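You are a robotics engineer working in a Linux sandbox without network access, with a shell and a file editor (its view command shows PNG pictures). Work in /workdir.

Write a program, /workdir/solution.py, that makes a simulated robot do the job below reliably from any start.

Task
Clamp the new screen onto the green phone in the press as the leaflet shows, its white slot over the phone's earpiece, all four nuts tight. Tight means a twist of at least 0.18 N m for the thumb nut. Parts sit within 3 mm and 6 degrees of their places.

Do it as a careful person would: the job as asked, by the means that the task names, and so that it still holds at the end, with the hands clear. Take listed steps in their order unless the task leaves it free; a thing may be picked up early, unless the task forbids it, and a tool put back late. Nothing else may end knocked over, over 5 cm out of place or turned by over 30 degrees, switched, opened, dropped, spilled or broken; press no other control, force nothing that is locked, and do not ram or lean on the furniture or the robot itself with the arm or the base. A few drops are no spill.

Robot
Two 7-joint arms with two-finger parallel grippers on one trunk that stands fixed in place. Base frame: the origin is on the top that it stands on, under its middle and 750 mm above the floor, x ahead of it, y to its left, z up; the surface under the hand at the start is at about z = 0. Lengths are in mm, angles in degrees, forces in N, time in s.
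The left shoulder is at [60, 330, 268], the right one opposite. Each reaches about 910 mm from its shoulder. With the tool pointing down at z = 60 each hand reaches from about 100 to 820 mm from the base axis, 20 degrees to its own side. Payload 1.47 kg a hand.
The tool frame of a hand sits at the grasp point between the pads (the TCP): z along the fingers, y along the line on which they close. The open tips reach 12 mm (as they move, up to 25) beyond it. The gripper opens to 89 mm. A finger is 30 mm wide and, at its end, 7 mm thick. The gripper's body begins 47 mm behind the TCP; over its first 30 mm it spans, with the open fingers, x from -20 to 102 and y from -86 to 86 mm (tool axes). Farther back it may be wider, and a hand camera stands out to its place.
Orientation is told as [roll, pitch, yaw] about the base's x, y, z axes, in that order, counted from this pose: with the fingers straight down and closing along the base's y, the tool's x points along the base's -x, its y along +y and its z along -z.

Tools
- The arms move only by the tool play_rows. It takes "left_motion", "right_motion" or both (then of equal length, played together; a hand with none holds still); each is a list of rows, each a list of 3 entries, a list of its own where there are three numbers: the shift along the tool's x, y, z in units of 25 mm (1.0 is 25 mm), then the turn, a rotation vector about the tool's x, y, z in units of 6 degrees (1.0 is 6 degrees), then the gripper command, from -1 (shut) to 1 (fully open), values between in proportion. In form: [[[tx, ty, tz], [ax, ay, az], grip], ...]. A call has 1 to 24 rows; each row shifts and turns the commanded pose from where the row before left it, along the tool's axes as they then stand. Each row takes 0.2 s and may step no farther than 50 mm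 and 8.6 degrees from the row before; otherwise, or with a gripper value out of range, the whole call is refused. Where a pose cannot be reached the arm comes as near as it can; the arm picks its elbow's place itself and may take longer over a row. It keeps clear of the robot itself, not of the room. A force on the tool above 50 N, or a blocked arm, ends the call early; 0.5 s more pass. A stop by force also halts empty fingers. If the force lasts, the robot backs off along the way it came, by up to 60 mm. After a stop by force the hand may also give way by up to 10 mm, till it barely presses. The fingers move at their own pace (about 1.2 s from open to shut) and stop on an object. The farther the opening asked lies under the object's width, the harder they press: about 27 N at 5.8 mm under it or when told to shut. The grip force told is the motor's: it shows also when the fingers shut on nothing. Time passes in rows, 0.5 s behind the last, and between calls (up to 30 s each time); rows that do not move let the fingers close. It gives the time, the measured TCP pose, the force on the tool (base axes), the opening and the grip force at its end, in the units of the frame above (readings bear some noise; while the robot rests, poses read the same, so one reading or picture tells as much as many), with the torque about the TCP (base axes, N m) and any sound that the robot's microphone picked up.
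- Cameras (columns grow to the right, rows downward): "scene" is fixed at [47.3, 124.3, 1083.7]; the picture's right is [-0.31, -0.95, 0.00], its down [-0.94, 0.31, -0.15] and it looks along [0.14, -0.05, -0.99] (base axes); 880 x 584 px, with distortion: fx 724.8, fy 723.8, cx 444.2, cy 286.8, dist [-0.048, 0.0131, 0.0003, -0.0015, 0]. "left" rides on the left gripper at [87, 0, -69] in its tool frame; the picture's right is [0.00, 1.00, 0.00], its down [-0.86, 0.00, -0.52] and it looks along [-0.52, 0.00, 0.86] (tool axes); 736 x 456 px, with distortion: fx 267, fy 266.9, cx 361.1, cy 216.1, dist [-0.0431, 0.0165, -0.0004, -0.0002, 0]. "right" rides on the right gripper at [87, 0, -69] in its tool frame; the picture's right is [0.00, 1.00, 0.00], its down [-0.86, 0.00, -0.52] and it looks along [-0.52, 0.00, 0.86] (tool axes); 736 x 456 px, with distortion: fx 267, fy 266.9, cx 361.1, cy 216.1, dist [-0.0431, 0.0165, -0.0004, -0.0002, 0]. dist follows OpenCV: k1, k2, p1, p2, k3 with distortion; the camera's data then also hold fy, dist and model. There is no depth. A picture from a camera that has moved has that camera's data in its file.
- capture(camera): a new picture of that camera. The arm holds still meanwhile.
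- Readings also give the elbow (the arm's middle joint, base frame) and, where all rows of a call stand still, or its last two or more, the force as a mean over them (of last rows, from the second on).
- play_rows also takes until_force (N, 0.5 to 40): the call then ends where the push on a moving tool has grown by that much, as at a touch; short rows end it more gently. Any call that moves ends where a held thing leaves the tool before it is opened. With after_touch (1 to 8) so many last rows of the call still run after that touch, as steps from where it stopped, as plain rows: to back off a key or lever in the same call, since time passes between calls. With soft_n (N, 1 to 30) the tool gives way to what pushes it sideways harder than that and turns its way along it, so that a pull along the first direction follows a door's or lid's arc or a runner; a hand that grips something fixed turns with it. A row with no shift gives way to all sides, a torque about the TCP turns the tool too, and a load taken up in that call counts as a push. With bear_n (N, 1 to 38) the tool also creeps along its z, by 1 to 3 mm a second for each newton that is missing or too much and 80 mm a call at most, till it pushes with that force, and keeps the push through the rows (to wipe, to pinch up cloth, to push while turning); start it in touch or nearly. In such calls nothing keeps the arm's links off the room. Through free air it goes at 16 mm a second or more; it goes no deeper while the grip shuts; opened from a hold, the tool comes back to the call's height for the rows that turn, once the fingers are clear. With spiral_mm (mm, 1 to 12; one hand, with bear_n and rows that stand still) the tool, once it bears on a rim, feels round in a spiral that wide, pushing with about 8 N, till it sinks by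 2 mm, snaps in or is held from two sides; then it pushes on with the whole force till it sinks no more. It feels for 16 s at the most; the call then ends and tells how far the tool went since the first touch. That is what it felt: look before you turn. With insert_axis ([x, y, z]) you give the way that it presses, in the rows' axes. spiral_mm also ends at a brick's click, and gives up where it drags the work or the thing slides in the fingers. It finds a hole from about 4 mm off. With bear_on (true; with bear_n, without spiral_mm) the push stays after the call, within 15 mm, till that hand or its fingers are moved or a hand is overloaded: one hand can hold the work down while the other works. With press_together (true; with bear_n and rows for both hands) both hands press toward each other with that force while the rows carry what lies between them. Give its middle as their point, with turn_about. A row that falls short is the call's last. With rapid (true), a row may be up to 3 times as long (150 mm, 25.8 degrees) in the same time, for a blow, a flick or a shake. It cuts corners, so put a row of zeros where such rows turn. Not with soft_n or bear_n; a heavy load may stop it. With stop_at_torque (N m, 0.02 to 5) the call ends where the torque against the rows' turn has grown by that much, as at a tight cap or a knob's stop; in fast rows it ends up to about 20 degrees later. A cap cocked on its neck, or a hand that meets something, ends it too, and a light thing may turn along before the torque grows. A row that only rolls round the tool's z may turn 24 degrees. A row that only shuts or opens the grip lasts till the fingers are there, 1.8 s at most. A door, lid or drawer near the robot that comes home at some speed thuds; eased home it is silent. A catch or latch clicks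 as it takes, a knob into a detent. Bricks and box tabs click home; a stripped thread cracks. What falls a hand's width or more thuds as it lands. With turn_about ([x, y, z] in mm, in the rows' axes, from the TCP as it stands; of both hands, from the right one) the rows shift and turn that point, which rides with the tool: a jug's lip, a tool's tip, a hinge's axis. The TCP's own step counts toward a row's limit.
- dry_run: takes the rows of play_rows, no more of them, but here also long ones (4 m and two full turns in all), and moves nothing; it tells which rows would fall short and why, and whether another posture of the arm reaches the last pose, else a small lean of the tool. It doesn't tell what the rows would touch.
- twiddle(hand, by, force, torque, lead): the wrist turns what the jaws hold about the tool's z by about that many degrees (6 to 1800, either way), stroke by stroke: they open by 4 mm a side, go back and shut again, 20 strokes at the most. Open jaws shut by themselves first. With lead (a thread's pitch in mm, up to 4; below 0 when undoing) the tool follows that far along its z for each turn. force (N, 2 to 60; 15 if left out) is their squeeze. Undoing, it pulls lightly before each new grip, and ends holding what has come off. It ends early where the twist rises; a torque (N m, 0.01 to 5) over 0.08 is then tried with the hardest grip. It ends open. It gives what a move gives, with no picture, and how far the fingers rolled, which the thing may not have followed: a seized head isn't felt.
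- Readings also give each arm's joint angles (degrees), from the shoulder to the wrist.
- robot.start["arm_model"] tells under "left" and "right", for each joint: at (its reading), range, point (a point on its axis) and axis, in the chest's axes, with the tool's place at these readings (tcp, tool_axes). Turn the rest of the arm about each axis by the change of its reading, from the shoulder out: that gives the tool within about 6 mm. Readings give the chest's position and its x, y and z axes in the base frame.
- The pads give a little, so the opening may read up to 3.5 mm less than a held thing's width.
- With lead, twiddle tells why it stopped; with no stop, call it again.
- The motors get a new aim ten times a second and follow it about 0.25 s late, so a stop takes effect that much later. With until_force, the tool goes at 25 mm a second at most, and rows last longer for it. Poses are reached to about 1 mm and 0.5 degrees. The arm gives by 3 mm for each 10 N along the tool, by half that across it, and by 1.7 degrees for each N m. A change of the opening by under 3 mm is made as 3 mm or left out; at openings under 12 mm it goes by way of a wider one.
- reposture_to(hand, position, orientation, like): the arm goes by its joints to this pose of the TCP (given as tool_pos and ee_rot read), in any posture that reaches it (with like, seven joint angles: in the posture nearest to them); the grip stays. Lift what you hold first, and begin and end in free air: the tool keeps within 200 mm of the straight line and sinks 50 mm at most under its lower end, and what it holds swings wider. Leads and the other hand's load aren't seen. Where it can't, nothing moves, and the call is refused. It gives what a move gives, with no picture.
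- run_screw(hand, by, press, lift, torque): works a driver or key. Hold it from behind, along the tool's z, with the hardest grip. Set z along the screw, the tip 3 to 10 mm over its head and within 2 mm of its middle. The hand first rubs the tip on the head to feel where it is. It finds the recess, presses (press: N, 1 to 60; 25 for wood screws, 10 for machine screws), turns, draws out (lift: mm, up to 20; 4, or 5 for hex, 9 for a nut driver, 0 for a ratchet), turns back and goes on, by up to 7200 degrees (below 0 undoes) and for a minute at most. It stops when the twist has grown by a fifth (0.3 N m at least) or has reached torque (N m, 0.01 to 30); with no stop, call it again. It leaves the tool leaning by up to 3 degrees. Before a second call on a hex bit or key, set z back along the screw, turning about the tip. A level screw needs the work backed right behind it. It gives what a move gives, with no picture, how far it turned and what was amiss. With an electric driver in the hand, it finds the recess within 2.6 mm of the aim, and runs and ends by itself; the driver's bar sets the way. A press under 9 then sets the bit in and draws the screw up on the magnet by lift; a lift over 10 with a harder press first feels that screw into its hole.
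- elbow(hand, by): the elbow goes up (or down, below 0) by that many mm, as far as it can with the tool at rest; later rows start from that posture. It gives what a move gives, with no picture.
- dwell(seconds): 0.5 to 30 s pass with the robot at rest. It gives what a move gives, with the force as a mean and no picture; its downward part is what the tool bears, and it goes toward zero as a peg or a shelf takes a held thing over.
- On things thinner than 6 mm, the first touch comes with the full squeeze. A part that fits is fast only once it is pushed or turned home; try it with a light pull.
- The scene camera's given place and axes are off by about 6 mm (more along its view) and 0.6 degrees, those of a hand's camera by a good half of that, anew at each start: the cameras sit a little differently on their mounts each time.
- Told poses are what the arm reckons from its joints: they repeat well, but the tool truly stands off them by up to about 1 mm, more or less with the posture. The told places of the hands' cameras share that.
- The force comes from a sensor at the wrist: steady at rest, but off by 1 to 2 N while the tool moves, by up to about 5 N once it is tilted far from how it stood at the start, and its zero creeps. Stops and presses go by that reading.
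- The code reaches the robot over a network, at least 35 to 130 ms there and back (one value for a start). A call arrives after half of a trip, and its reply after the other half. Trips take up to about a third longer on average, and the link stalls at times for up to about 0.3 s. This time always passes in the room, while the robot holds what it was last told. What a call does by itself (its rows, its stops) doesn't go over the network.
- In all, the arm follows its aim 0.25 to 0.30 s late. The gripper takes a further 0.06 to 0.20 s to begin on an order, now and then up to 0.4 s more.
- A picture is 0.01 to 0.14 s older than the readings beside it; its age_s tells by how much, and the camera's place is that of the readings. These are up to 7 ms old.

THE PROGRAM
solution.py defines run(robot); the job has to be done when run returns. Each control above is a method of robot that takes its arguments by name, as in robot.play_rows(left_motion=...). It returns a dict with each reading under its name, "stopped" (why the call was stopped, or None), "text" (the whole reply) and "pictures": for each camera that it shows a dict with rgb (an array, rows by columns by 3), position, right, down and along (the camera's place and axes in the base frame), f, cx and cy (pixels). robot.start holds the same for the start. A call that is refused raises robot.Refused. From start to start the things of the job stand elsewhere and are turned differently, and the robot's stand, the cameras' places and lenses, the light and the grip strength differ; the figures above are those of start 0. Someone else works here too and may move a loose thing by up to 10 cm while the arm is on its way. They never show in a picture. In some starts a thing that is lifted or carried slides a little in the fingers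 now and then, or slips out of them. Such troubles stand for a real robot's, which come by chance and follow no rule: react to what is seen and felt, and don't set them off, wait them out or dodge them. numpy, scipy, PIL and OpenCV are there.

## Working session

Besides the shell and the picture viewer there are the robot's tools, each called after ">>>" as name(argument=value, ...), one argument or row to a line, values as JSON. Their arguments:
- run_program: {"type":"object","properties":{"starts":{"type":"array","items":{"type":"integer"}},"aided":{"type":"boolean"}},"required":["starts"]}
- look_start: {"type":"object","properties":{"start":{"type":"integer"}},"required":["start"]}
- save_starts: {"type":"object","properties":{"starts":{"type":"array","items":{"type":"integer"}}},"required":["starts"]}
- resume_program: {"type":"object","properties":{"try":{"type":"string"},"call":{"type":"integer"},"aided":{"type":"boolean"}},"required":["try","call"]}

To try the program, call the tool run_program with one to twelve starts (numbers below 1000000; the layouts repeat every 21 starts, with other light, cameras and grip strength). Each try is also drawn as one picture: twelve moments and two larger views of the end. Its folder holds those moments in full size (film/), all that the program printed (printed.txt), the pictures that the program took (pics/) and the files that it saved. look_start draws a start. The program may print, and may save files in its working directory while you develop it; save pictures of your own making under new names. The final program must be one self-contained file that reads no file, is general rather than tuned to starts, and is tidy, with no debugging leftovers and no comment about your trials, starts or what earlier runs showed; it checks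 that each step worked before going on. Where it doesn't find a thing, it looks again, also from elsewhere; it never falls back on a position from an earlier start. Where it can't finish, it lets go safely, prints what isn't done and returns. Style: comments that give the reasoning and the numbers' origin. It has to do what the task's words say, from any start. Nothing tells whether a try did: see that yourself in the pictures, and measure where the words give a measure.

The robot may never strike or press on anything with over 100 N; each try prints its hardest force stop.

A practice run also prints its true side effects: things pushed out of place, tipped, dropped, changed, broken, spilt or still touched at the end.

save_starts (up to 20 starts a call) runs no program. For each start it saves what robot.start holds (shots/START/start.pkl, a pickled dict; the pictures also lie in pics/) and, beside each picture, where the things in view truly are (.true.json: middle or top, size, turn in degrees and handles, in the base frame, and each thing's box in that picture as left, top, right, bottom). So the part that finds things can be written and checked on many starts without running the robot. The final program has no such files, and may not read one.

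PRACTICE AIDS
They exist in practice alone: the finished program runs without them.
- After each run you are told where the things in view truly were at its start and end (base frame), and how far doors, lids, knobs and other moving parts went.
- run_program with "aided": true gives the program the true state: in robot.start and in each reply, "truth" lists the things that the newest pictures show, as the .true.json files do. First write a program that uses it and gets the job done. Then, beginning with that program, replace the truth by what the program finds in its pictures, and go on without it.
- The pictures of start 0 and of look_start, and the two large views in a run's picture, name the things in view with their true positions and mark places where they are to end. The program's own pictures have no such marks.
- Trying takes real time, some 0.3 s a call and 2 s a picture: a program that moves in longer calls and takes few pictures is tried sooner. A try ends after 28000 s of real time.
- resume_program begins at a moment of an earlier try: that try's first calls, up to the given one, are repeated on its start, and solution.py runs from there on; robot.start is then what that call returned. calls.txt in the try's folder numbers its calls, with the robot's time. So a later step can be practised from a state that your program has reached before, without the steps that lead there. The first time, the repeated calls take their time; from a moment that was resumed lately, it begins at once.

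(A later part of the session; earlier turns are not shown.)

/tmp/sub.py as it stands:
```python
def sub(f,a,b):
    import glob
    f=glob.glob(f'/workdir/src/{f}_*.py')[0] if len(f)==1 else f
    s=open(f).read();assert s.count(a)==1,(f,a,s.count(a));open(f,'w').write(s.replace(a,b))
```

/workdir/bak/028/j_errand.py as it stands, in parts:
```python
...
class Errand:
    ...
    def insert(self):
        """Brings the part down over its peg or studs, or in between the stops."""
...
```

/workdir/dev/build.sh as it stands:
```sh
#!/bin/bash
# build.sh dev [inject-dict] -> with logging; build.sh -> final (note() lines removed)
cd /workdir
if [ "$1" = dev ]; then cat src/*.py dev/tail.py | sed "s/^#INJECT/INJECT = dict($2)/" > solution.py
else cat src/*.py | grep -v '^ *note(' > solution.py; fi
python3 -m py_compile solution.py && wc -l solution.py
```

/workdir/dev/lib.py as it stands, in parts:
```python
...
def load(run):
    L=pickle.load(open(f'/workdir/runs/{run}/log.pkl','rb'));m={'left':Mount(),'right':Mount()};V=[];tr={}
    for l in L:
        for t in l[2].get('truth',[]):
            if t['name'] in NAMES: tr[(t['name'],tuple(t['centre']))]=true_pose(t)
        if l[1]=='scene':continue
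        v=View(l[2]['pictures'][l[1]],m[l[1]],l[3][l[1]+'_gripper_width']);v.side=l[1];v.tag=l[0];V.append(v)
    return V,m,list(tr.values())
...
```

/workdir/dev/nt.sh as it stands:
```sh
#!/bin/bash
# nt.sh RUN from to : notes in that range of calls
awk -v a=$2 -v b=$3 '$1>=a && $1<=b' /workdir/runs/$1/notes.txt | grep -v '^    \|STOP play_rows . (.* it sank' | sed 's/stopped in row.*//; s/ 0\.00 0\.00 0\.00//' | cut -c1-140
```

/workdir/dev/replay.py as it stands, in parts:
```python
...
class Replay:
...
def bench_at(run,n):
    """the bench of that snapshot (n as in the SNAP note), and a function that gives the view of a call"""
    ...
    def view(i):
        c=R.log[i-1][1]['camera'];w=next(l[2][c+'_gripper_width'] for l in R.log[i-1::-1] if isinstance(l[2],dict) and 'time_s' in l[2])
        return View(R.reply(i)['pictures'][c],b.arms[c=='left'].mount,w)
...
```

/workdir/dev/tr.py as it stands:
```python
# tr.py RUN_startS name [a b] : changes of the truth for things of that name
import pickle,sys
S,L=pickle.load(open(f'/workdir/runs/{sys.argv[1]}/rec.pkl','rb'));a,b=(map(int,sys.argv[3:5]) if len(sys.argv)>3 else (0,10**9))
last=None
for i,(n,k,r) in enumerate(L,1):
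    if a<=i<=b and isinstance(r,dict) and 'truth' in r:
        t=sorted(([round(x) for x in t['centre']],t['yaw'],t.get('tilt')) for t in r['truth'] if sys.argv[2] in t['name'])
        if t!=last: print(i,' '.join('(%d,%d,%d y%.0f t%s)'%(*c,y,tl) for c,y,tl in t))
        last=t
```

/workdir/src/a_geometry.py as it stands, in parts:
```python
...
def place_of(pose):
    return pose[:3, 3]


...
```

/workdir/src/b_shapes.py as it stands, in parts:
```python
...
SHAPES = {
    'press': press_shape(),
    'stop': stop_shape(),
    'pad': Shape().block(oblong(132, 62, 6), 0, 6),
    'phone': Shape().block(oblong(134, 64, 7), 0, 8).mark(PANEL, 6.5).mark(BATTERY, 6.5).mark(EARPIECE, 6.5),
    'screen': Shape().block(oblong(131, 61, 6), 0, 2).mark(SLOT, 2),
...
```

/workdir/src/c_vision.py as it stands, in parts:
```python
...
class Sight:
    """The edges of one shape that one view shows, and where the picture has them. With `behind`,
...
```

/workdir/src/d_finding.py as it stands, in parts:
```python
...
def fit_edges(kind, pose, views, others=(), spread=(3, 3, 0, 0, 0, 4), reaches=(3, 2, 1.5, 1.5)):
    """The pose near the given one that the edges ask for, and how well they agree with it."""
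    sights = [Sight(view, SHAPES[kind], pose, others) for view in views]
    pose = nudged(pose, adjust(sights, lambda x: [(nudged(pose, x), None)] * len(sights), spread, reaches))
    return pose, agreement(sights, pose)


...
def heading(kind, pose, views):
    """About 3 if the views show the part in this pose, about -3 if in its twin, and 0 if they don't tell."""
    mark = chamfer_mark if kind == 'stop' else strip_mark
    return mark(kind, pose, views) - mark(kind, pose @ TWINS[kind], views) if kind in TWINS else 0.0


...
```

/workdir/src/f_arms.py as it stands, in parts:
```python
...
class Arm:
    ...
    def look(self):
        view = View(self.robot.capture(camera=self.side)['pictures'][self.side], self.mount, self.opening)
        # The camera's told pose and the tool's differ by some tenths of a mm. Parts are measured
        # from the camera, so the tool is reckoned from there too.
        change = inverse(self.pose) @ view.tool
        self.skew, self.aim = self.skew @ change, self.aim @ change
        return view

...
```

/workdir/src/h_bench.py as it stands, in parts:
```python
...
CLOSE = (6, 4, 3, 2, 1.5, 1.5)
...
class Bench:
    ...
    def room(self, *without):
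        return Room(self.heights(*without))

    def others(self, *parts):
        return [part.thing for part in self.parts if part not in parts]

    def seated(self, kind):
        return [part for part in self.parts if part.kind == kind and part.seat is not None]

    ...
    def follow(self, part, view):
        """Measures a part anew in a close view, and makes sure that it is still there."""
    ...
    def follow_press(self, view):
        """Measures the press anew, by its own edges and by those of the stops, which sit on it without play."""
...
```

```bash
cd /workdir; dev/nt.sh 035_start165 20 130 | grep -v SNAP; python3 dev/tr.py 035_start165 stop 2>&1 | tail -40; ls runs/035_start165
```

```text
23 FOUND 19
39 PLAN stop right [200 328 0.00] None 4.1 15.0 15.0 [72 52 3.6 74 15.1 53 91]
44 follow [0.01 0.32 -0.44] 0.83 4.0
47 follow [0.03 -0.32 -0.17] 0.77 3.4
49 grip -0.10 [-0.20 0.00 0.00]
51 down [-0.14 -0.05 -0.69] [0.10 0.40 0.90] False
54 follow [0.42 0.31 1.6] 0.83 3.1
54 PLAN stop right [331 237 0.00] 2 0.15 0.00 0.00 [64 44 1.3 87 -1.2 49 -26]
58 follow [0.24 -0.09 0.12] 0.90 3.1
61 follow [0.30 0.20 -0.34] 0.85 0.95
63 grip 0.00 [-0.10 0.10 0.10]
64 follow [0.40 0.18 -0.11] 0.67 0.05
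66 held [-0.37 -0.14 0.27 -0.34 0.09 -0.09] 0.79
66 press [-0.14 -0.22 -0.07] 0.03 0.81
68 held [-0.34 -0.07 0.23 -0.32 0.12 0.13] 0.82
68 press [-0.00 -0.20 -0.09] 0.16 0.77
70 down [0.16 -0.39 10.5] [-0.30 0.20 0.20] True
71 spiral [0.44 -0.29 -0.33] 
72 down [0.35 -0.29 -0.37] [-0.60 0.30 2.0] False
75 press [0.36 0.07 0.19] 0.23 0.85
75 placed [-0.27 0.11 -0.19 -0.03 -0.37 -0.09] 0.93
75 PLAN stop right [74 197 0.00] None 3.2 15.0 15.0 [84 23 3.9 127 24 20 118]
81 follow [-0.09 -0.00 0.14] 0.87 4.7
84 follow [-0.22 -0.06 -0.14] 0.83 2.8
86 grip -0.20 [-0.20 0.20 -0.40]
88 down [-0.57 1.1 -0.17] [0.10 0.60 1.3] False
91 follow [-0.90 0.95 0.31] 0.77 4.2
91 PLAN stop right [332 245 0.00] 1 0.92 0.00 0.00 [66 45 -0.26 85 0.24 50 5.0]
95 follow [0.05 -0.02 -0.04] 0.85 1.5
98 follow [-0.15 0.09 0.07] 0.83 1.4
100 grip 0.00 [-0.20 0.10 -0.20]
101 follow [0.12 -0.23 0.91] 0.65 1.9
104 held [0.26 0.02 0.32 0.07 -0.07 -1.0] 0.89
104 press [0.95 0.35 0.16] 0.04 0.75
106 held [0.22 -0.10 0.11 0.09 -0.01 -0.80] 0.93
106 press [-0.10 -0.26 -0.22] 0.36 0.75
108 down [-0.70 0.15 10.4] [-0.10 -0.20 -0.40] True
109 spiral [-0.52 0.52 -0.57] 
110 down [-0.51 0.38 -0.70] [0.70 -0.50 1.7] False
113 press [-0.45 0.25 0.23] -0.11 0.79
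113 placed [0.32 0.55 -0.25 -0.36 0.50 -0.01] 0.93
113 PLAN stop right [158 220 0.00] None 1.6 15.0 15.0 [77 28 1.5 120 16.5 19.1 141]
117 follow [0.08 -0.32 0.14] 0.94 4.5
120 follow [-0.07 -0.25 0.03] 0.91 3.6
122 grip 0.00 [-0.10 0.20 -0.20]
124 down [-0.07 -0.96 0.27] [-0.40 0.10 1.9] False
127 follow [0.31 -0.10 -0.03] 0.87 5.0
127 PLAN stop left [321 237 0.00] 3 2.0 0.00 0.00 [16.0 -8.4 2.6 167 1.0 22 -72]
141 (108,490,10 y105 t0) (265,312,24 y178 t0) (329,245,10 y-180 t0) (330,310,24 y-92 t0)
143 (108,490,10 y105 t0) (265,312,24 y178 t0) (330,310,24 y-92 t0) (344,436,81 y-10 t0)
144 (108,490,10 y105 t0) (265,312,24 y178 t0) (330,310,24 y-92 t0) (334,445,81 y-2 t0)
146 (108,490,10 y105 t0) (265,312,24 y178 t0) (330,310,24 y-92 t0) (333,444,41 y-2 t0)
148 (108,490,10 y105 t0) (265,312,24 y178 t0) (330,310,24 y-92 t0) (334,444,38 y-2 t0)
149 (108,490,10 y105 t0) (265,312,24 y178 t0) (330,310,24 y-92 t0) (334,444,31 y-2 t0)
150 (108,490,10 y105 t0) (265,312,24 y178 t0) (330,310,24 y-92 t0) (334,444,24 y-1 t0)
163 (225,552,38 y30 t0) (265,312,24 y178 t0) (330,310,24 y-92 t0) (334,444,24 y-1 t0)
164 (225,552,10 y29 t0) (265,312,24 y178 t0) (330,310,24 y-92 t0) (334,444,24 y-1 t0)
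165 (225,553,10 y30 t0) (265,312,24 y178 t0) (330,310,24 y-92 t0) (334,444,24 y-1 t0)
179 (265,312,24 y178 t0) (270,446,82 y88 t0) (330,310,24 y-92 t0) (334,444,24 y-1 t0)
181 (265,312,24 y178 t0) (270,447,41 y88 t0) (330,310,24 y-92 t0) (334,444,24 y-1 t0)
183 (265,312,24 y178 t0) (269,446,38 y88 t0) (330,310,24 y-92 t0) (334,444,24 y-1 t0)
184 (265,312,24 y178 t0) (269,447,31 y89 t0) (330,310,24 y-92 t0) (334,444,24 y-1 t0)
185 (265,312,24 y178 t0) (270,447,24 y88 t0) (330,310,24 y-92 t0) (334,444,24 y-1 t0)
205 (265,312,24 y178 t0) (270,447,24 y88 t0) (330,310,24 y-92 t0) (334,444,24 y0 t0)
250 (265,312,24 y178 t0) (270,447,24 y88 t0) (330,310,24 y-92 t0) (334,444,24 y-1 t0)
269 (265,312,24 y178 t0) (270,447,24 y88 t0) (330,310,24 y-92 t0) (334,444,24 y-2 t0)
364 (265,312,24 y178 t0) (270,447,24 y88 t0) (330,310,24 y-92 t0) (334,445,24 y-2 t0)
386 (265,312,24 y178 t0) (270,447,24 y88 t0) (330,310,24 y-92 t0) (334,444,24 y-2 t0)
414 (265,312,24 y178 t0) (330,310,24 y-92 t0) (334,444,24 y-2 t0)
424 (265,312,24 y178 t0) (270,447,24 y88 t0) (330,310,24 y-92 t0) (334,444,24 y-2 t0)
436 (265,312,24 y178 t0) (330,310,24 y-92 t0) (334,444,24 y-2 t0)
459 (265,312,24 y178 t0) (270,447,24 y88 t0) (330,310,24 y-92 t0) (334,444,24 y-2 t0)
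463 (265,312,24 y178 t0) (270,447,24 y88 t0) (330,310,24 y-92 t0) (334,445,24 y-2 t0)
490 (265,312,24 y178 t0) (269,447,24 y88 t0) (329,310,24 y-93 t0) (334,444,24 y-2 t0)
519 (265,312,24 y178 t0) (270,447,24 y88 t0) (329,310,24 y-93 t0) (334,444,24 y-2 t0)
551 (265,312,24 y178 t0) (329,310,24 y-93 t0) (334,444,24 y-2 t0)
560 (265,312,24 y178 t0) (270,447,24 y88 t0) (329,310,24 y-93 t0) (334,444,24 y-2 t0)
564 (265,312,24 y178 t0) (269,447,24 y89 t0) (329,310,24 y-93 t0) (334,444,24 y-2 t0)
565 (265,312,24 y178 t0) (270,447,24 y89 t0) (329,310,24 y-93 t0) (334,444,24 y-2 t0)
566 (265,312,24 y178 t0) (270,447,24 y88 t0) (329,310,24 y-93 t0) (334,444,24 y-2 t0)
569 (265,312,24 y178 t0) (270,447,24 y89 t0) (329,310,24 y-93 t0) (334,444,24 y-2 t0)
570 (265,312,24 y178 t0) (269,447,24 y89 t0) (329,310,24 y-93 t0) (334,444,24 y-2 t0)
576 (265,312,24 y178 t0) (270,447,24 y89 t0) (329,310,24 y-93 t0) (334,444,24 y-2 t0)
582 (265,312,24 y178 t0) (270,447,24 y89 t0) (329,310,24 y-93 t0) (334,444,24 y-1 t0)
593 (265,312,24 y178 t0) (270,447,24 y89 t0) (330,309,24 y-93 t1) (334,444,24 y0 t0)
611 (265,312,24 y178 t0) (270,447,24 y89 t0) (330,309,25 y-93 t1) (334,444,24 y0 t0)
628 (265,312,24 y178 t0) (270,447,24 y89 t0) (330,309,25 y-93 t2) (334,444,24 y0 t0)
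643 (265,312,24 y178 t0) (270,447,24 y89 t0) (330,309,26 y-93 t2) (334,444,24 y0 t0)
calls.txt
film
film.png
notes.txt
pics
printed.txt
rec.pkl
snaps.pkl
solution.py
```

```bash
cd /workdir; dev/nt.sh 035_start165 545 660 | grep -v SNAP | cut -c1-130; python3 - <<'E'
import pickle
st,log=pickle.load(open('runs/035_start165/rec.pkl','rb'))
for i in range(555,len(log)):
    n,k,r=log[i]
    if isinstance(r,str) or 'truth' not in r: continue
    t=[x for x in r['truth'] if x['name'] in ('plate',) or 'plate' in x['name'] or 'base' in x['name'] or 'phone' in x['name'] or ('stop' in x['name'] and abs(x['centre'][0]-330)<5 and abs(x['centre'][1]-310)<5)]
    if n in('twiddle',) or i%15==0: print(i+1,n,[(x['name'][-8:],x['centre'],x.get('tilt'),x.get('turn'), x['foot_top_z']) for x in t])
E
```

```text
551 follow [-0.29 -0.29 0.00] 0.78 0.00
554 follow [0.26 0.06 0.00] 0.76 0.00
556 grip 0.10 [-0.20 -0.30 0.80]
557 follow [0.05 0.34 0.00] 0.90 0.00
560 held [0.08 -0.02 -0.04 -0.71 1.4 0.00] 1.0
560 press [0.44 -0.57 0.01] 0.05 0.70
562 held [0.07 0.07 0.00 -0.33 1.3 0.00] 0.95
562 press [-0.25 0.15 -0.08] 0.00 0.71
564 down [-0.22 0.01 7.1] [-0.20 -0.30 1.0] True
567 CATCH 130 True 58 58 [-1.6 -4.0 1.5]
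569 twiddle 900 58 None
570 twiddle 1700 54 None
572 press [-0.74 0.61 0.13] 0.56 0.75
572 placed [-0.86 -0.12 -0.08 0.41 -0.39 -0.07] 0.91
574 press [0.60 -0.68 -0.02] -0.12 0.79
574 NUT 0 [-0.17 0.23] 53 0.85
576 STOP twiddle the twist at the wrist rose to the torque asked for
576 twiddle 467 57 the twist at the wrist rose to the torque asked for
580 press [-0.60 1.0 0.71] -0.10 0.68
580 NUT 2 [-0.11 0.05] 55 0.72
582 STOP twiddle the twist at the wrist rose to the torque asked for
582 twiddle 361 59 the twist at the wrist rose to the torque asked for
591 press [0.54 -1.3 -0.74] 0.01 0.82
591 NUT 1 [-0.78 0.03] 55 0.91
593 STOP twiddle the twist at the wrist rose to the torque asked for
593 twiddle 440 56 the twist at the wrist rose to the torque asked for
602 press [-0.41 0.77 0.00] -0.28 0.76
602 NUT 3 [-0.71 -0.20] 55 0.93
604 STOP twiddle the twist at the wrist rose to the torque asked for
604 twiddle 303 59 the twist at the wrist rose to the torque asked for
609 press [-0.23 -0.04 0.02] 0.54 0.79
609 NUT 0 [-0.53 -0.22] 55 0.91
611 STOP twiddle the twist at the wrist rose to the torque asked for
611 twiddle 107 59 the twist at the wrist rose to the torque asked for
616 press [0.09 0.24 0.74] 0.18 0.64
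616 NUT 2 [0.05 -0.13] 53 0.75
618 STOP twiddle the twist at the wrist rose to the torque asked for
618 twiddle 17.0 59 the twist at the wrist rose to the torque asked for
626 press [0.41 -1.2 -0.84] 0.18 0.77
626 NUT 1 [-0.64 -0.07] 54 0.89
628 STOP twiddle the twist at the wrist rose to the torque asked for
628 twiddle 29 60 the twist at the wrist rose to the torque asked for
636 press [-0.41 0.99 0.04] -0.10 0.77
636 NUT 3 [-0.62 -0.24] 54 0.93
638 STOP twiddle the twist at the wrist rose to the torque asked for
638 twiddle 2.0 60 the twist at the wrist rose to the torque asked for
641 press [-0.43 -0.28 0.04] 0.48 0.79
641 NUT 0 [-0.47 -0.39] 54 0.83
643 STOP twiddle the twist at the wrist rose to the torque asked for
643 twiddle 2.0 59 the twist at the wrist rose to the torque asked for
645 DONE
556 play_rows [('ess base', [299.0, 378.0, 32.0], 0, None, [0.0, 64.0]), ('ner stop', [329.0, 310.0, 24.0], 0, None, [14.0, 33.0]), ('ss plate', [300.0, 378.0, 33.0], 0, None, [28.0, 39.0])]
569 twiddle [('ess base', [299.0, 378.0, 32.0], 0, None, [0.0, 64.0]), ('ner stop', [329.0, 310.0, 24.0], 0, None, [14.0, 33.0]), ('ss phone', [300.0, 379.0, 24.0], 0, None, [20.0, 28.0]), ('ss plate', [300.0, 378.0, 33.0], 0, None, [28.0, 39.0])]
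570 twiddle [('ess base', [299.0, 378.0, 32.0], 0, None, [0.0, 64.0]), ('ner stop', [329.0, 310.0, 24.0], 0, None, [14.0, 33.0]), ('ss phone', [300.0, 379.0, 24.0], 0, None, [20.0, 28.0]), ('ss plate', [300.0, 378.0, 33.0], 0, None, [28.0, 39.0])]
571 play_rows [('ess base', [299.0, 378.0, 32.0], 0, None, [0.0, 64.0]), ('ner stop', [329.0, 310.0, 24.0], 0, None, [14.0, 33.0]), ('ss phone', [300.0, 379.0, 24.0], 0, None, [20.0, 28.0]), ('ss plate', [300.0, 378.0, 33.0], 0, None, [28.0, 39.0])]
576 twiddle [('ess base', [299.0, 378.0, 32.0], 0, None, [0.0, 64.0]), ('ner stop', [329.0, 310.0, 24.0], 0, None, [14.0, 33.0]), ('ss phone', [300.0, 378.0, 24.0], 1, None, [19.0, 28.0]), ('ss plate', [299.0, 378.0, 33.0], 1, None, [28.0, 39.0])]
582 twiddle [('ess base', [299.0, 378.0, 32.0], 0, None, [0.0, 64.0]), ('ner stop', [329.0, 310.0, 24.0], 0, None, [14.0, 33.0]), ('ss phone', [300.0, 378.0, 23.0], 0, None, [19.0, 28.0]), ('ss plate', [300.0, 378.0, 33.0], 0, None, [28.0, 38.0])]
586 play_rows [('ess base', [299.0, 378.0, 32.0], 0, None, [0.0, 64.0]), ('ner stop', [329.0, 310.0, 24.0], 0, None, [14.0, 33.0]), ('ss phone', [300.0, 378.0, 23.0], 0, None, [19.0, 28.0]), ('ss plate', [300.0, 378.0, 33.0], 0, None, [28.0, 38.0])]
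593 twiddle [('ess base', [299.0, 378.0, 32.0], 0, None, [0.0, 64.0]), ('ner stop', [330.0, 309.0, 24.0], 1, None, [14.0, 34.0]), ('ss phone', [300.0, 378.0, 23.0], 0, None, [19.0, 28.0]), ('ss plate', [300.0, 377.0, 33.0], 0, None, [28.0, 38.0])]
601 reposture_to [('ess base', [299.0, 378.0, 32.0], 0, None, [0.0, 64.0]), ('ner stop', [330.0, 309.0, 24.0], 1, None, [14.0, 34.0]), ('ss phone', [300.0, 378.0, 23.0], 0, None, [19.0, 28.0]), ('ss plate', [300.0, 377.0, 33.0], 0, None, [28.0, 38.0])]
604 twiddle [('ess base', [299.0, 378.0, 32.0], 0, None, [0.0, 64.0]), ('ner stop', [330.0, 309.0, 24.0], 1, None, [14.0, 34.0]), ('ss phone', [300.0, 378.0, 23.0], 0, None, [19.0, 27.0]), ('ss plate', [300.0, 377.0, 33.0], 0, None, [28.0, 38.0])]
611 twiddle [('ess base', [299.0, 378.0, 32.0], 0, None, [0.0, 64.0]), ('ner stop', [330.0, 309.0, 25.0], 1, None, [15.0, 35.0]), ('ss phone', [300.0, 378.0, 23.0], 0, None, [19.0, 27.0]), ('ss plate', [300.0, 377.0, 33.0], 0, None, [28.0, 38.0])]
616 capture [('ess base', [299.0, 378.0, 32.0], 0, None, [0.0, 64.0]), ('ner stop', [330.0, 309.0, 25.0], 1, None, [15.0, 35.0]), ('ss phone', [300.0, 378.0, 23.0], 0, None, [19.0, 27.0]), ('ss plate', [300.0, 377.0, 33.0], 0, None, [28.0, 38.0])]
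618 twiddle [('ess base', [299.0, 378.0, 32.0], 0, None, [0.0, 64.0]), ('ner stop', [330.0, 309.0, 25.0], 1, None, [15.0, 35.0]), ('ss phone', [300.0, 378.0, 23.0], 0, None, [19.0, 27.0]), ('ss plate', [300.0, 377.0, 33.0], 0, None, [28.0, 38.0])]
628 twiddle [('ess base', [299.0, 378.0, 32.0], 0, None, [0.0, 64.0]), ('ner stop', [330.0, 309.0, 25.0], 2, None, [15.0, 35.0]), ('ss phone', [300.0, 378.0, 23.0], 0, None, [19.0, 27.0]), ('ss plate', [300.0, 377.0, 33.0], 0, None, [28.0, 38.0])]
631 reposture_to [('ess base', [299.0, 378.0, 32.0], 0, None, [0.0, 64.0]), ('ner stop', [330.0, 309.0, 25.0], 2, None, [15.0, 35.0]), ('ss phone', [300.0, 378.0, 23.0], 0, None, [19.0, 27.0]), ('ss plate', [300.0, 377.0, 33.0], 0, None, [28.0, 38.0])]
638 twiddle [('ess base', [299.0, 378.0, 32.0], 0, None, [0.0, 64.0]), ('ner stop', [330.0, 309.0, 25.0], 2, None, [15.0, 35.0]), ('ss phone', [300.0, 378.0, 23.0], 0, None, [19.0, 27.0]), ('ss plate', [300.0, 377.0, 33.0], 0, None, [28.0, 38.0])]
643 twiddle [('ess base', [299.0, 378.0, 32.0], 0, None, [0.0, 64.0]), ('ner stop', [330.0, 309.0, 26.0], 2, None, [15.0, 36.0]), ('ss phone', [300.0, 378.0, 23.0], 0, None, [19.0, 27.0]), ('ss plate', [300.0, 377.0, 33.0], 0, None, [28.0, 38.0])]
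```

```bash
cd /workdir; for d in runs/*_start*; do if grep -q 'DONE\|GAVE UP' $d/notes.txt 2>/dev/null; then s=${d##*start}; echo "$(basename $d) L$((s%21)) $(grep -o 'DONE\|GAVE UP' $d/notes.txt) calls $(tail -1 $d/calls.txt | cut -d' ' -f1-2) setbacks $(grep -c SETBACK $d/notes.txt)"; fi; done; python3 - <<'E'
import pickle,collections
st,log=pickle.load(open('runs/035_start148/rec.pkl','rb'))
c=collections.Counter();p=collections.Counter();tt=collections.Counter();last=0
for n,k,r in log:
    c[n]+=1
    if not isinstance(r,str):
        p[n]+=len(r.get('pictures') or {})
        if 'time_s' in r: tt[n]+=r['time_s']-last; last=r['time_s']
print(c,p,tt)
E
ls runs/035_start148/pics | wc -l; stat -c '%y %n' runs/035_start1*/calls.txt runs/035_start148/pics/* | sort | sed -n '1p;2p;50p;100p;200p;300p' ; stat -c '%y %n' runs/035_start1*/calls.txt runs/035_start1*/solution.py; uptime
```

```text
025_start106 L1 DONE calls 618 1552.0 setbacks 2
025_start116 L11 DONE calls 483 1386.1 setbacks 0
025_start121 L16 DONE calls 515 1480.7 setbacks 3
027_start131 L5 DONE calls 601 1601.0 setbacks 3
027_start132 L6 DONE calls 724 1766.7 setbacks 4
027_start140 L14 DONE calls 575 1433.9 setbacks 1
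027_start143 L17 DONE calls 640 1779.3 setbacks 3
032_start138 L12 GAVE UP calls 1058 1871.0 setbacks 18
032_start146 L20 DONE calls 826 1958.1 setbacks 9
033_start147 L0 GAVE UP calls 478 720.4 setbacks 12
033_start148 L1 GAVE UP calls 325 516.9 setbacks 10
033_start149 L2 GAVE UP calls 467 708.9 setbacks 13
033_start150 L3 GAVE UP calls 325 536.7 setbacks 11
033_start159 L12 GAVE UP calls 530 847.9 setbacks 12
033_start165 L18 GAVE UP calls 590 1557.6 setbacks 19
035_start148 L1 DONE calls 570 1594.0 setbacks 0
035_start159 L12 DONE calls 850 2163.0 setbacks 7
035_start165 L18 DONE calls 645 1722.9 setbacks 1
Counter({'play_rows': 311, 'capture': 147, 'reposture_to': 73, 'dry_run': 23, 'twiddle': 16}) Counter({'capture': 147, 'play_rows': 0, 'reposture_to': 0, 'dry_run': 0, 'twiddle': 0}) Counter({'twiddle': 743.3999999999996, 'play_rows': 635.6000000000003, 'reposture_to': 215.00000000000017})
300
1970-01-01 00:00:00.000000000 +0000 runs/035_start148/calls.txt
1970-01-01 00:00:00.000000000 +0000 runs/035_start148/pics/000_left.json
1970-01-01 00:00:00.000000000 +0000 runs/035_start148/pics/087_left.json
1970-01-01 00:00:00.000000000 +0000 runs/035_start148/pics/194_left.json
1970-01-01 00:00:00.000000000 +0000 runs/035_start148/pics/382_left.json
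1970-01-01 00:00:00.000000000 +0000 runs/035_start148/pics/621_left.json
1970-01-01 00:00:00.000000000 +0000 runs/035_start148/calls.txt
1970-01-01 00:00:00.000000000 +0000 runs/035_start159/calls.txt
1970-01-01 00:00:00.000000000 +0000 runs/035_start165/calls.txt
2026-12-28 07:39:34.003991574 +0000 runs/035_start148/solution.py
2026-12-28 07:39:33.462813677 +0000 runs/035_start159/solution.py
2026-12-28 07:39:33.645785048 +0000 runs/035_start165/solution.py
 08:39:00 up  9:52,  0 users,  load average: 0.10, 0.02, 0.03
```

```bash
cd /workdir; cat dev/replay.py | head -70; cat dev/resume.py; cat dev/e_scr.py; cat dev/sub.py; cat dev/t26.py
```

```text
from lib import *
import lib
class End(BaseException): pass
class Replay:
    """Gives back a recorded run's replies; raises End at call `upto`."""
    class Refused(Exception): pass
    def __init__(s,run,upto=10**9):
        s.dir=glob.glob(f'/workdir/runs/{run}*')[0] if '_' not in run else '/workdir/runs/'+run
        s.start,s.log=pickle.load(open(s.dir+'/rec.pkl','rb'));s.i=0;s.upto=upto;s.truth=None
        for c,p in s.start['pictures'].items(): p['rgb']=s.pic(0,c)
    def pic(s,n,c):
        if n:
            fs=sorted((f for f in os.listdir(s.dir+'/pics') if f.endswith('.png') and not f.startswith('000')),key=lambda f:int(f.split('_')[0]))
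            f=fs[sum(l[0]=='capture' for l in s.log[:n])-1];assert c in f
        else: f=f'000_{c}.png'
        return np.ascontiguousarray(cv2.imread(f'{s.dir}/pics/{f}')[...,::-1])
    def reply(s,i):
        n,k,r=s.log[i-1]
        if n=='capture': r=dict(r,pictures={c:dict(p,rgb=s.pic(i,c)) for c,p in r['pictures'].items()})
        return r
    def __getattr__(s,name):
        def f(**k):
            if s.i>=min(len(s.log),s.upto): raise End
            n,k0,r=s.log[s.i]
            if n!=name: print('DIVERGED at',s.i+1,n,name);raise End
            s.i+=1
            if isinstance(r,str): raise s.Refused(r)
            s.truth=r.get('truth',s.truth)
            return s.reply(s.i)
        return f
def locals_at_end(f):
    """runs f; on any exception gives {function name: locals}"""
    import traceback
    try: f()
    except BaseException as e:
        tb=e.__traceback__;out={}
        while tb: out[tb.tb_frame.f_code.co_name]=tb.tb_frame.f_locals;tb=tb.tb_next
        print('ended by',type(e).__name__,e);return out
def bench_at(run,n):
    """the bench of that snapshot (n as in the SNAP note), and a function that gives the view of a call"""
    import zlib
    R=Replay(run);d=pickle.loads(pickle.load(open(R.dir+'/snaps.pkl','rb'))[n]);R.start={**d['readings'],**R.start} if 'arm_model' not in R.start else R.start
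    b=Bench(R);b.fixed=np.frombuffer(zlib.decompress(d['fixed']),np.float16).astype(np.float32).reshape(b.fixed.shape);b.rail_yaw=d['rail_yaw']
    for v in d['parts']: b.parts.append(Part(v['kind'],v['pose']));vars(b.parts[-1]).update(v)
    for v in d.get('lost',()): b.lost.append(Part(v['kind'],v['pose']));vars(b.lost[-1]).update(v)
    b.press=b.loose('press')[0]
    for k,(cs,pose) in d['supports'].items(): b.supports[k]=(functools.reduce(Shape.solid,cs,Shape()),pose)
    b.arms[0].readings.update(d['readings'])
    for a,v in zip(b.arms,d['arms']): vars(a.mount).update(v.pop('mount'));vars(a).update(v)
    def view(i):
        c=R.log[i-1][1]['camera'];w=next(l[2][c+'_gripper_width'] for l in R.log[i-1::-1] if isinstance(l[2],dict) and 'time_s' in l[2])
        return View(R.reply(i)['pictures'][c],b.arms[c=='left'].mount,w)
    return b,view,R
# resume.py RUN_startS CALL [exp.py] : builds solution.py that goes on from that snapshot (exp.py defines resumed(bench))
import sys,pickle,base64,glob
S=pickle.load(open(f'/workdir/runs/{sys.argv[1]}/snaps.pkl','rb'));n=int(sys.argv[2])
exp=open(sys.argv[3]).read() if len(sys.argv)>3 else 'def resumed(bench):\n    assemble(bench)\n'
src=''.join(open(f).read() for f in sorted(glob.glob('/workdir/src/*.py')))
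open('/workdir/solution.py','w').write(src+open('/workdir/dev/tail.py').read().replace('#RESUME',f'_BASE, _DATA = {n}, {base64.b64encode(S[n])!r}\n'+exp))
def resumed(bench):
    arm=bench.arms[1];part=bench.loose('screen')[0];room=bench.room()
    def tr(): return [(t['centre'][2],t.get('tilt')) for t in arm.readings.get('truth',[]) if t['name']=='new screen']
    for lean,force,under in ((0,4,8),(0,10,8),(0,10,2),(15,6,8),(30,6,8),(45,6,8),(-30,6,8),(8,6,8)):
        def tool():
            t=part.pose@turn(z=YAW)@DOWN@turn(y=lean)@shift(np.sign(lean)*-15*-1 if 0 else 0,0,0)
            c=shift(-np.sign(lean)*15*SG)
            return part.pose@turn(z=YAW)@DOWN@turn(y=lean)@c@shift(z=-tip_reach(61))
        SG=1;YAW=0
        if lowest_tip(tool()@shift(z=tip_reach(61)),61)<-1: SG=-1
        best=[]
        for YAW in (0,180):
            p,s=arm.approaches(np.array([tool()]));best.append((s[0],YAW,p[0]))
        s,YAW,p=min(best,key=lambda b:b[0])
        if s==np.inf: note('skip',lean);continue
        arm.set_opening(73);arm.travel(backed(tool(),75),p,room)
        part.pose,a=fit_edges('screen',part.pose,[arm.look()],(),(5,5,0,0,0,4),(20,14,9,*CLOSE))
        arm.move(raised(tool(),20));part.pose,a=fit_edges('screen',part.pose,[arm.look()],(),(2,2,0,0,0,3),CLOSE)
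        arm.set_opening(65);arm.move(raised(tool(),2),step=5,until_force=6)
        arm.press([arm.aim]*8,force);z0=untwist(inverse(tool())@arm.pose)[2];f0=arm.reading('wrist_force')[2]
        arm.asked=61-under;arm.press([arm.aim]*5,force)
        note('CLOSED',lean,force,under,a,z0,f0,untwist(inverse(tool())@arm.pose)[2],arm.reading('wrist_force')[2],arm.opening)
        up=raised(tool(),14);out=[]
        for goal in (up,shift(-40)@up,up,up):
            arm.attempt(goal,step=10);out.append((arm.opening,tr()))
        arm.call('dwell',seconds=5);out.append((arm.opening,tr()))
        note('   ',*out)
        arm.attempt(raised(tool(),-1),step=2,until_force=4);arm.set_opening(73);arm.attempt(backed(tool(),75))
def sub(f,a,b):
    import glob
    f=glob.glob(f'/workdir/src/{f}_*.py')[0] if len(f)==1 else f
    s=open(f).read();assert s.count(a)==1,(f,a,s.count(a));open(f,'w').write(s.replace(a,b))
# t26.py RUN_startS : redo every look_for of that run offline, compare with the truth
from replay import *
import re,time
for run in sys.argv[1:]:
    notes=open(f'/workdir/runs/{run}/notes.txt').read().split('\n');snap=None;prev=0
    for l in notes:
        w=l.split()
        if len(w)>2 and w[1]=='SNAP': snap=int(w[2]);prev=int(w[0])
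        if len(w)>2 and w[1]=='sightings':
            n=int(w[0]);b,view,R=bench_at(run,snap)
            caps=[i for i in range(prev+1,n+1) if R.log[i-1][0]=='capture'];prev=n
            if len(caps)>3 or not b.lost or not caps: continue
            kind=b.lost[-1].kind;V=[view(i) for i in caps];c=np.mean([place_of(v.tool) for v in V],0);t=time.time()
            S=b.sightings(kind,V,np.repeat(c[:2],2)+(-170,170,-170,170),5)
            if not S: continue
            g,p=S[0];tr=[t for i in range(n-7,n+1) if isinstance(R.log[i-1][2],dict) for t in R.log[i-1][2].get('truth',[]) if NAMES.get(t['name'])==kind]
            cs=apply(p,np.concatenate(SHAPES[kind].corners));mid=(cs.min(0)+cs.max(0))/2
            T=min(tr,key=lambda t:norm(np.array(t['centre'])-mid)) if tr else {}
            print(run,n,kind,'%.2f'%g,'2nd %.2f'%(S[1][0] if len(S)>1 else 0),mid.round(),'tilt %.0f'%np.degrees(np.arccos(p[2,2])),'| true',T.get('centre'),T.get('tilt'),'%.0fs'%(time.time()-t))
```

```bash
cd /workdir/dev; export OMP_NUM_THREADS=1; grep SNAP ../runs/035_start165/notes.txt | tail -12 | tr '\n' ';'; cat > t27.py <<'E'
from replay import *
run=sys.argv[1]
notes=open(f'/workdir/runs/{run}/notes.txt').read().split('\n');snap=None
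for l in notes:
    w=l.split()
    if len(w)>2 and w[1]=='SNAP': snap=int(w[2])
    if len(w)>2 and w[1]=='NUT':
        n=int(w[0]);b,view,R=bench_at(run,snap);v=view(n);b.follow_press(v);out=[]
        for s in sorted(b.seated('stop'),key=lambda s:s.seat):
            sh=Sight(v,SHAPES['stop'],s.pose,b.others(s))
            p,a=fit_edges('stop',s.pose,[v],b.others(s),(.2,.2,2,1,1,.5),CLOSE)
            out.append('%d: n%d z%.1f a%.2f'%(s.seat,len(sh.points),p[2,3]-14,a))
        print(n,' | '.join(out))
print([(s.seat,place_of(s.pose).round()) for s in b.seated('stop')])
E
python3 t27.py 035_start165; python3 t27.py 035_start148
```

```text
497 SNAP 497;526 SNAP 526;543 SNAP 543;572 SNAP 572;578 SNAP 578;584 SNAP 584;595 SNAP 595;606 SNAP 606;613 SNAP 613;620 SNAP 620;630 SNAP 630;639 SNAP 639;574 0: n76 z-0.1 a0.89 | 1: n74 z0.5 a0.74 | 2: n69 z-0.1 a0.91 | 3: n70 z0.0 a0.84
580 0: n0 z0.0 a0.00 | 1: n124 z-0.1 a0.85 | 2: n120 z0.1 a0.85 | 3: n10 z-3.1 a0.60
591 0: n94 z-0.1 a0.85 | 1: n29 z0.9 a0.90 | 2: n0 z0.0 a0.00 | 3: n79 z-0.0 a0.87
602 0: n60 z0.1 a0.90 | 1: n0 z0.0 a0.00 | 2: n16 z-0.3 a0.94 | 3: n119 z-0.1 a0.85
609 0: n71 z0.3 a0.76 | 1: n79 z0.2 a0.84 | 2: n0 z0.0 a0.00 | 3: n63 z0.2 a0.86
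616 0: n0 z0.0 a0.00 | 1: n124 z-0.0 a0.85 | 2: n120 z0.3 a0.83 | 3: n10 z-3.6 a0.60
626 0: n95 z0.1 a0.86 | 1: n29 z1.0 a0.93 | 2: n0 z0.0 a0.00 | 3: n79 z0.3 a0.85
636 0: n58 z0.1 a0.86 | 1: n0 z0.0 a0.00 | 2: n16 z0.1 a0.88 | 3: n119 z-0.2 a0.85
641 0: n72 z0.1 a0.83 | 1: n79 z0.2 a0.78 | 2: n0 z0.0 a0.00 | 3: n65 z0.1 a0.88
[(2, array([337., 301.,  14.])), (1, array([256., 305.,  14.])), (3, array([342., 452.,  14.])), (0, array([261., 455.,  14.]))]
518 0: n98 z-2.2 a0.72 | 1: n37 z1.1 a0.97 | 2: n59 z0.0 a0.80 | 3: n43 z0.1 a0.60
523 0: n26 z1.4 a0.46 | 1: n119 z-0.5 a0.83 | 2: n112 z-0.7 a0.78 | 3: n44 z0.5 a0.86
530 0: n34 z-3.0 a0.47 | 1: n97 z-0.1 a0.77 | 2: n34 z1.7 a0.68 | 3: n60 z0.3 a0.83
537 0: n62 z0.5 a0.48 | 1: n0 z0.0 a0.00 | 2: n58 z0.9 a0.45 | 3: n57 z0.2 a0.89
544 0: n97 z-3.3 a0.80 | 1: n37 z1.4 a0.95 | 2: n59 z0.3 a0.80 | 3: n35 z1.9 a0.37
551 0: n26 z1.3 a0.50 | 1: n119 z-0.7 a0.84 | 2: n112 z-0.9 a0.79 | 3: n44 z0.5 a0.89
558 0: n34 z-2.8 a0.47 | 1: n98 z-0.1 a0.78 | 2: n36 z0.9 a0.64 | 3: n60 z0.3 a0.77
566 0: n88 z1.2 a0.84 | 1: n39 z1.5 a0.74 | 2: n61 z1.3 a0.84 | 3: n92 z1.6 a0.74
[(3, array([309., 441.,  14.])), (1, array([375., 283.,  14.])), (2, array([427., 347.,  14.])), (0, array([260., 379.,  14.]))]
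```

```bash
cd /workdir; python3 - <<'E'
import sys; sys.path.insert(0,'dev')
from sub import sub
sub('h','''    def follow(self, part, view):
        """Measures a part anew in a close view, and makes sure that it is still there."""''','''    def follow(self, part, view, whole=False):
        """Measures a part anew in a close view, and makes sure that it is still there. Which way round
        it lies can only be told while the view has the whole of it, clear of the fingers and their shade."""''')
sub('h','facing = heading(part.kind, pose, [view])\n','facing = heading(part.kind, pose, [view]) if whole else 0\n')
sub('j','''bench.room())
        bench.follow(part, arm.look())''','''bench.room())
        bench.follow(part, arm.look(), whole=True)''')
sub('j','''self.kind == 'phone':
            bench.follow(part, view)''','''self.kind == 'phone':
            bench.follow(part, view, whole=True)''')
E
dev/build.sh dev
```

```text
2433 solution.py
```

>>> run_program(
  starts=[210,212,213,214],
)

```text
start 210: the program ran to its end; ended at 1642 s after 621 calls; force stops 0; side effects: none; picture: runs/036_start210/film.png
truly, at the start (base frame, mm): press base middle [397.0, 226.0, 32.0], turned -5.0 degrees; corner stop middle [88.0, 110.0, 10.0], turned 123.0 degrees; corner stop middle [187.0, 290.0, 10.0], turned -121.0 degrees; corner stop middle [317.0, 479.0, 10.0], turned -166.0 degrees; corner stop middle [203.0, 222.0, 10.0], turned -112.0 degrees; silicone pad middle [440.0, 57.0, 3.0], turned -71.0 degrees; screenless phone middle [202.0, 449.0, 4.0], turned -115.0 degrees; new screen middle [354.0, 380.0, 13.0], turned -90.0 degrees; press plate middle [504.0, 427.0, 5.0], turned 178.0 degrees; clamp bar middle [287.0, 52.0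, 6.0], turned 159.0 degrees; clamp bar middle [160.0, -99.0, 6.0], turned 131.0 degrees; thick washer middle [242.0, -97.0, 12.0], turned -90.0 degrees; thick washer middle [292.0, -97.0, 12.0], turned -90.0 degrees; thick washer middle [342.0, -97.0, 12.0], turned -90.0 degrees; thick washer middle [392.0, -97.0, 12.0], turned -90.0 degrees; thumb nut middle [451.0, -81.0, 8.0], turned 16.0 degrees
truly, at the end (base frame, mm): press base middle [395.0, 224.0, 32.0], turned -5.0 degrees; corner stop middle [326.0, 198.0, 24.0], turned 173.0 degrees; corner stop middle [465.0, 251.0, 24.0], turned -5.0 degrees; corner stop middle [331.0, 262.0, 24.0], turned 85.0 degrees; corner stop middle [460.0, 186.0, 24.0], turned -96.0 degrees; silicone pad middle [396.0, 225.0, 16.0], turned -4.0 degrees; screenless phone middle [396.0, 224.0, 23.0], turned 175.0 degrees; new screen middle [396.0, 224.0, 27.0], turned 175.0 degrees; press plate middle [396.0, 224.0, 33.0], turned 176.0 degrees; clamp bar middle [356.0, 227.0, 44.0], turned 175.0 degrees; clamp bar middle [436.0, 221.0, 44.0], turned 175.0 degrees; thick washer middle [360.0, 275.0, 52.0], turned -38.0 degrees; thick washer middle [352.0, 180.0, 51.0], turned -66.0 degrees; thick washer middle [431.0, 174.0, 52.0], turned -63.0 degrees; thumb nut middle [431.0, 173.0, 62.0], turned -60.0 degrees; thumb nut middle [360.0, 276.0, 62.0], turned 46.0 degrees
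The screen is clamped on the phone, and all four nuts are tight.

start 212: the program ran to its end; ended at 1748 s after 674 calls; force stops 0; side effects: none; picture: runs/036_start212/film.png
truly, at the start (base frame, mm): press base middle [361.0, 297.0, 32.0], turned -99.0 degrees; corner stop middle [460.0, 73.0, 10.0], turned 16.0 degrees; corner stop middle [126.0, -75.0, 10.0], turned 42.0 degrees; corner stop middle [225.0, 346.0, 10.0], turned 98.0 degrees; silicone pad middle [556.0, -25.0, 3.0], turned 74.0 degrees; screenless phone middle [224.0, 536.0, 4.0], turned -131.0 degrees; new screen middle [354.0, 480.0, 13.0], turned -90.0 degrees; press plate middle [477.0, 603.0, 5.0], turned 44.0 degrees; clamp bar middle [284.0, 97.0, 6.0], turned -9.0 degrees; clamp bar middle [130.0, 79.0, 6.0], turned -40.0 degrees; thick washer middle [242.0, 3.0, 12.0], turned -90.0 degrees; thick washer middle [292.0, 3.0, 12.0], turned -90.0 degrees; thick washer middle [342.0, 3.0, 12.0], turned -90.0 degrees; thick washer middle [392.0, 3.0, 12.0], turned -90.0 degrees; thumb nut middle [235.0, -173.0, 8.0], turned 39.0 degrees; thumb nut middle [373.0, 107.0, 8.0], turned -15.0 degrees
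truly, at the end (base frame, mm): press base middle [361.0, 297.0, 32.0], turned -99.0 degrees; corner stop middle [382.0, 225.0, 24.0], turned -99.0 degrees; corner stop middle [339.0, 368.0, 24.0], turned 83.0 degrees; corner stop middle [318.0, 235.0, 24.0], turned 171.0 degrees; corner stop middle [403.0, 358.0, 24.0], turned -9.0 degrees; silicone pad middle [361.0, 296.0, 16.0], turned 81.0 degrees; screenless phone middle [361.0, 297.0, 23.0], turned 81.0 degrees; press plate middle [361.0, 297.0, 33.0], turned 81.0 degrees; clamp bar middle [354.0, 257.0, 44.0], turned 81.0 degrees; clamp bar middle [367.0, 336.0, 44.0], turned -99.0 degrees; thick washer middle [320.0, 343.0, 52.0], turned -45.0 degrees; thick washer middle [414.0, 329.0, 52.0], turned -39.0 degrees; thumb nut middle [319.0, 344.0, 62.0], turned 61.0 degrees; thumb nut middle [307.0, 265.0, 62.0], turned -76.0 degrees; thumb nut middle [402.0, 250.0, 62.0], turned 13.0 degrees; thumb nut middle [414.0, 329.0, 62.0], turned 46.0 degrees
The screen is clamped on the phone, and all four nuts are tight.

start 213: the program ran to its end; ended at 1578 s after 611 calls; force stops 0; side effects: none; picture: runs/036_start213/film.png
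truly, at the start (base frame, mm): press base middle [325.0, 378.0, 32.0], turned -88.0 degrees; corner stop middle [468.0, 283.0, 10.0], turned 124.0 degrees; corner stop middle [281.0, 208.0, 10.0], turned 112.0 degrees; corner stop middle [188.0, 478.0, 10.0], turned -119.0 degrees; corner stop middle [194.0, 294.0, 10.0], turned -168.0 degrees; silicone pad middle [466.0, 172.0, 3.0], turned -89.0 degrees; screenless phone middle [182.0, 594.0, 4.0], turned 73.0 degrees; new screen middle [354.0, 580.0, 13.0], turned -90.0 degrees; press plate middle [488.0, 666.0, 5.0], turned 55.0 degrees; clamp bar middle [130.0, 189.0, 6.0], turned 36.0 degrees; clamp bar middle [342.0, -13.0, 6.0], turned -91.0 degrees; thick washer middle [242.0, 103.0, 12.0], turned -90.0 degrees; thick washer middle [292.0, 103.0, 12.0], turned -90.0 degrees; thick washer middle [342.0, 103.0, 12.0], turned -90.0 degrees; thick washer middle [392.0, 103.0, 12.0], turned -90.0 degrees; thumb nut middle [110.0, 76.0, 8.0], turned -106.0 degrees
truly, at the end (base frame, mm): press base middle [325.0, 378.0, 32.0], turned -88.0 degrees; corner stop middle [360.0, 312.0, 24.0], turned -89.0 degrees; corner stop middle [295.0, 310.0, 24.0], turned -178.0 degrees; corner stop middle [290.0, 444.0, 24.0], turned 93.0 degrees; corner stop middle [355.0, 447.0, 24.0], turned 2.0 degrees; silicone pad middle [324.0, 378.0, 16.0], turned -87.0 degrees; screenless phone middle [325.0, 378.0, 23.0], turned 92.0 degrees; new screen middle [325.0, 379.0, 27.0], turned 92.0 degrees; press plate middle [326.0, 378.0, 33.0], turned 93.0 degrees; clamp bar middle [327.0, 338.0, 44.0], turned 92.0 degrees; clamp bar middle [324.0, 418.0, 44.0], turned -88.0 degrees; thick washer middle [279.0, 336.0, 52.0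], turned -91.0 degrees; thick washer middle [276.0, 416.0, 52.0], turned 2.0 degrees; thick washer middle [371.0, 420.0, 52.0], turned -30.0 degrees; thick washer middle [374.0, 340.0, 52.0], turned -81.0 degrees; thumb nut middle [278.0, 336.0, 62.0], turned 155.0 degrees
The screen is clamped on the phone, and all four nuts are tight.

start 214: the program ran to its end; ended at 1561 s after 592 calls; force stops 0; side effects: none; picture: runs/036_start214/film.png
truly, at the start (base frame, mm): press base middle [368.0, 370.0, 32.0], turned -57.0 degrees; corner stop middle [68.0, 152.0, 10.0], turned 2.0 degrees; corner stop middle [119.0, 446.0, 10.0], turned 130.0 degrees; corner stop middle [212.0, 365.0, 10.0], turned -64.0 degrees; corner stop middle [187.0, 274.0, 10.0], turned 26.0 degrees; silicone pad middle [375.0, 156.0, 3.0], turned -8.0 degrees; screenless phone middle [229.0, 551.0, 4.0], turned 6.0 degrees; new screen middle [349.0, 575.0, 13.0], turned -92.0 degrees; press plate middle [469.0, 682.0, 5.0], turned 165.0 degrees; clamp bar middle [341.0, 226.0, 6.0], turned -91.0 degrees; clamp bar middle [143.0, 219.0, 6.0], turned -95.0 degrees; thick washer middle [242.0, 103.0, 12.0], turned -90.0 degrees; thick washer middle [292.0, 103.0, 12.0], turned -90.0 degrees; thick washer middle [342.0, 103.0, 12.0], turned -90.0 degrees; thick washer middle [381.0, 102.0, 12.0], turned -92.0 degrees; thumb nut middle [127.0, 46.0, 8.0], turned -105.0 degrees
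truly, at the end (base frame, mm): press base middle [367.0, 369.0, 32.0], turned -58.0 degrees; corner stop middle [376.0, 295.0, 24.0], turned -147.0 degrees; corner stop middle [431.0, 330.0, 24.0], turned -57.0 degrees; corner stop middle [304.0, 409.0, 24.0], turned 124.0 degrees; corner stop middle [359.0, 444.0, 24.0], turned 33.0 degrees; silicone pad middle [368.0, 369.0, 16.0], turned 123.0 degrees; screenless phone middle [367.0, 370.0, 23.0], turned -58.0 degrees; press plate middle [368.0, 369.0, 33.0], turned 123.0 degrees; clamp bar middle [387.0, 336.0, 44.0], turned -57.0 degrees; clamp bar middle [347.0, 403.0, 44.0], turned -58.0 degrees; thick washer middle [386.0, 428.0, 52.0], turned -26.0 degrees; thick washer middle [349.0, 310.0, 52.0], turned -61.0 degrees; thick washer middle [430.0, 362.0, 52.0], turned -65.0 degrees; thumb nut middle [305.0, 377.0, 62.0], turned -116.0 degrees; thumb nut middle [386.0, 429.0, 62.0], turned 46.0 degrees; thumb nut middle [429.0, 361.0, 62.0], turned 147.0 degrees
The screen is clamped on the phone, and all four nuts are tight.
```

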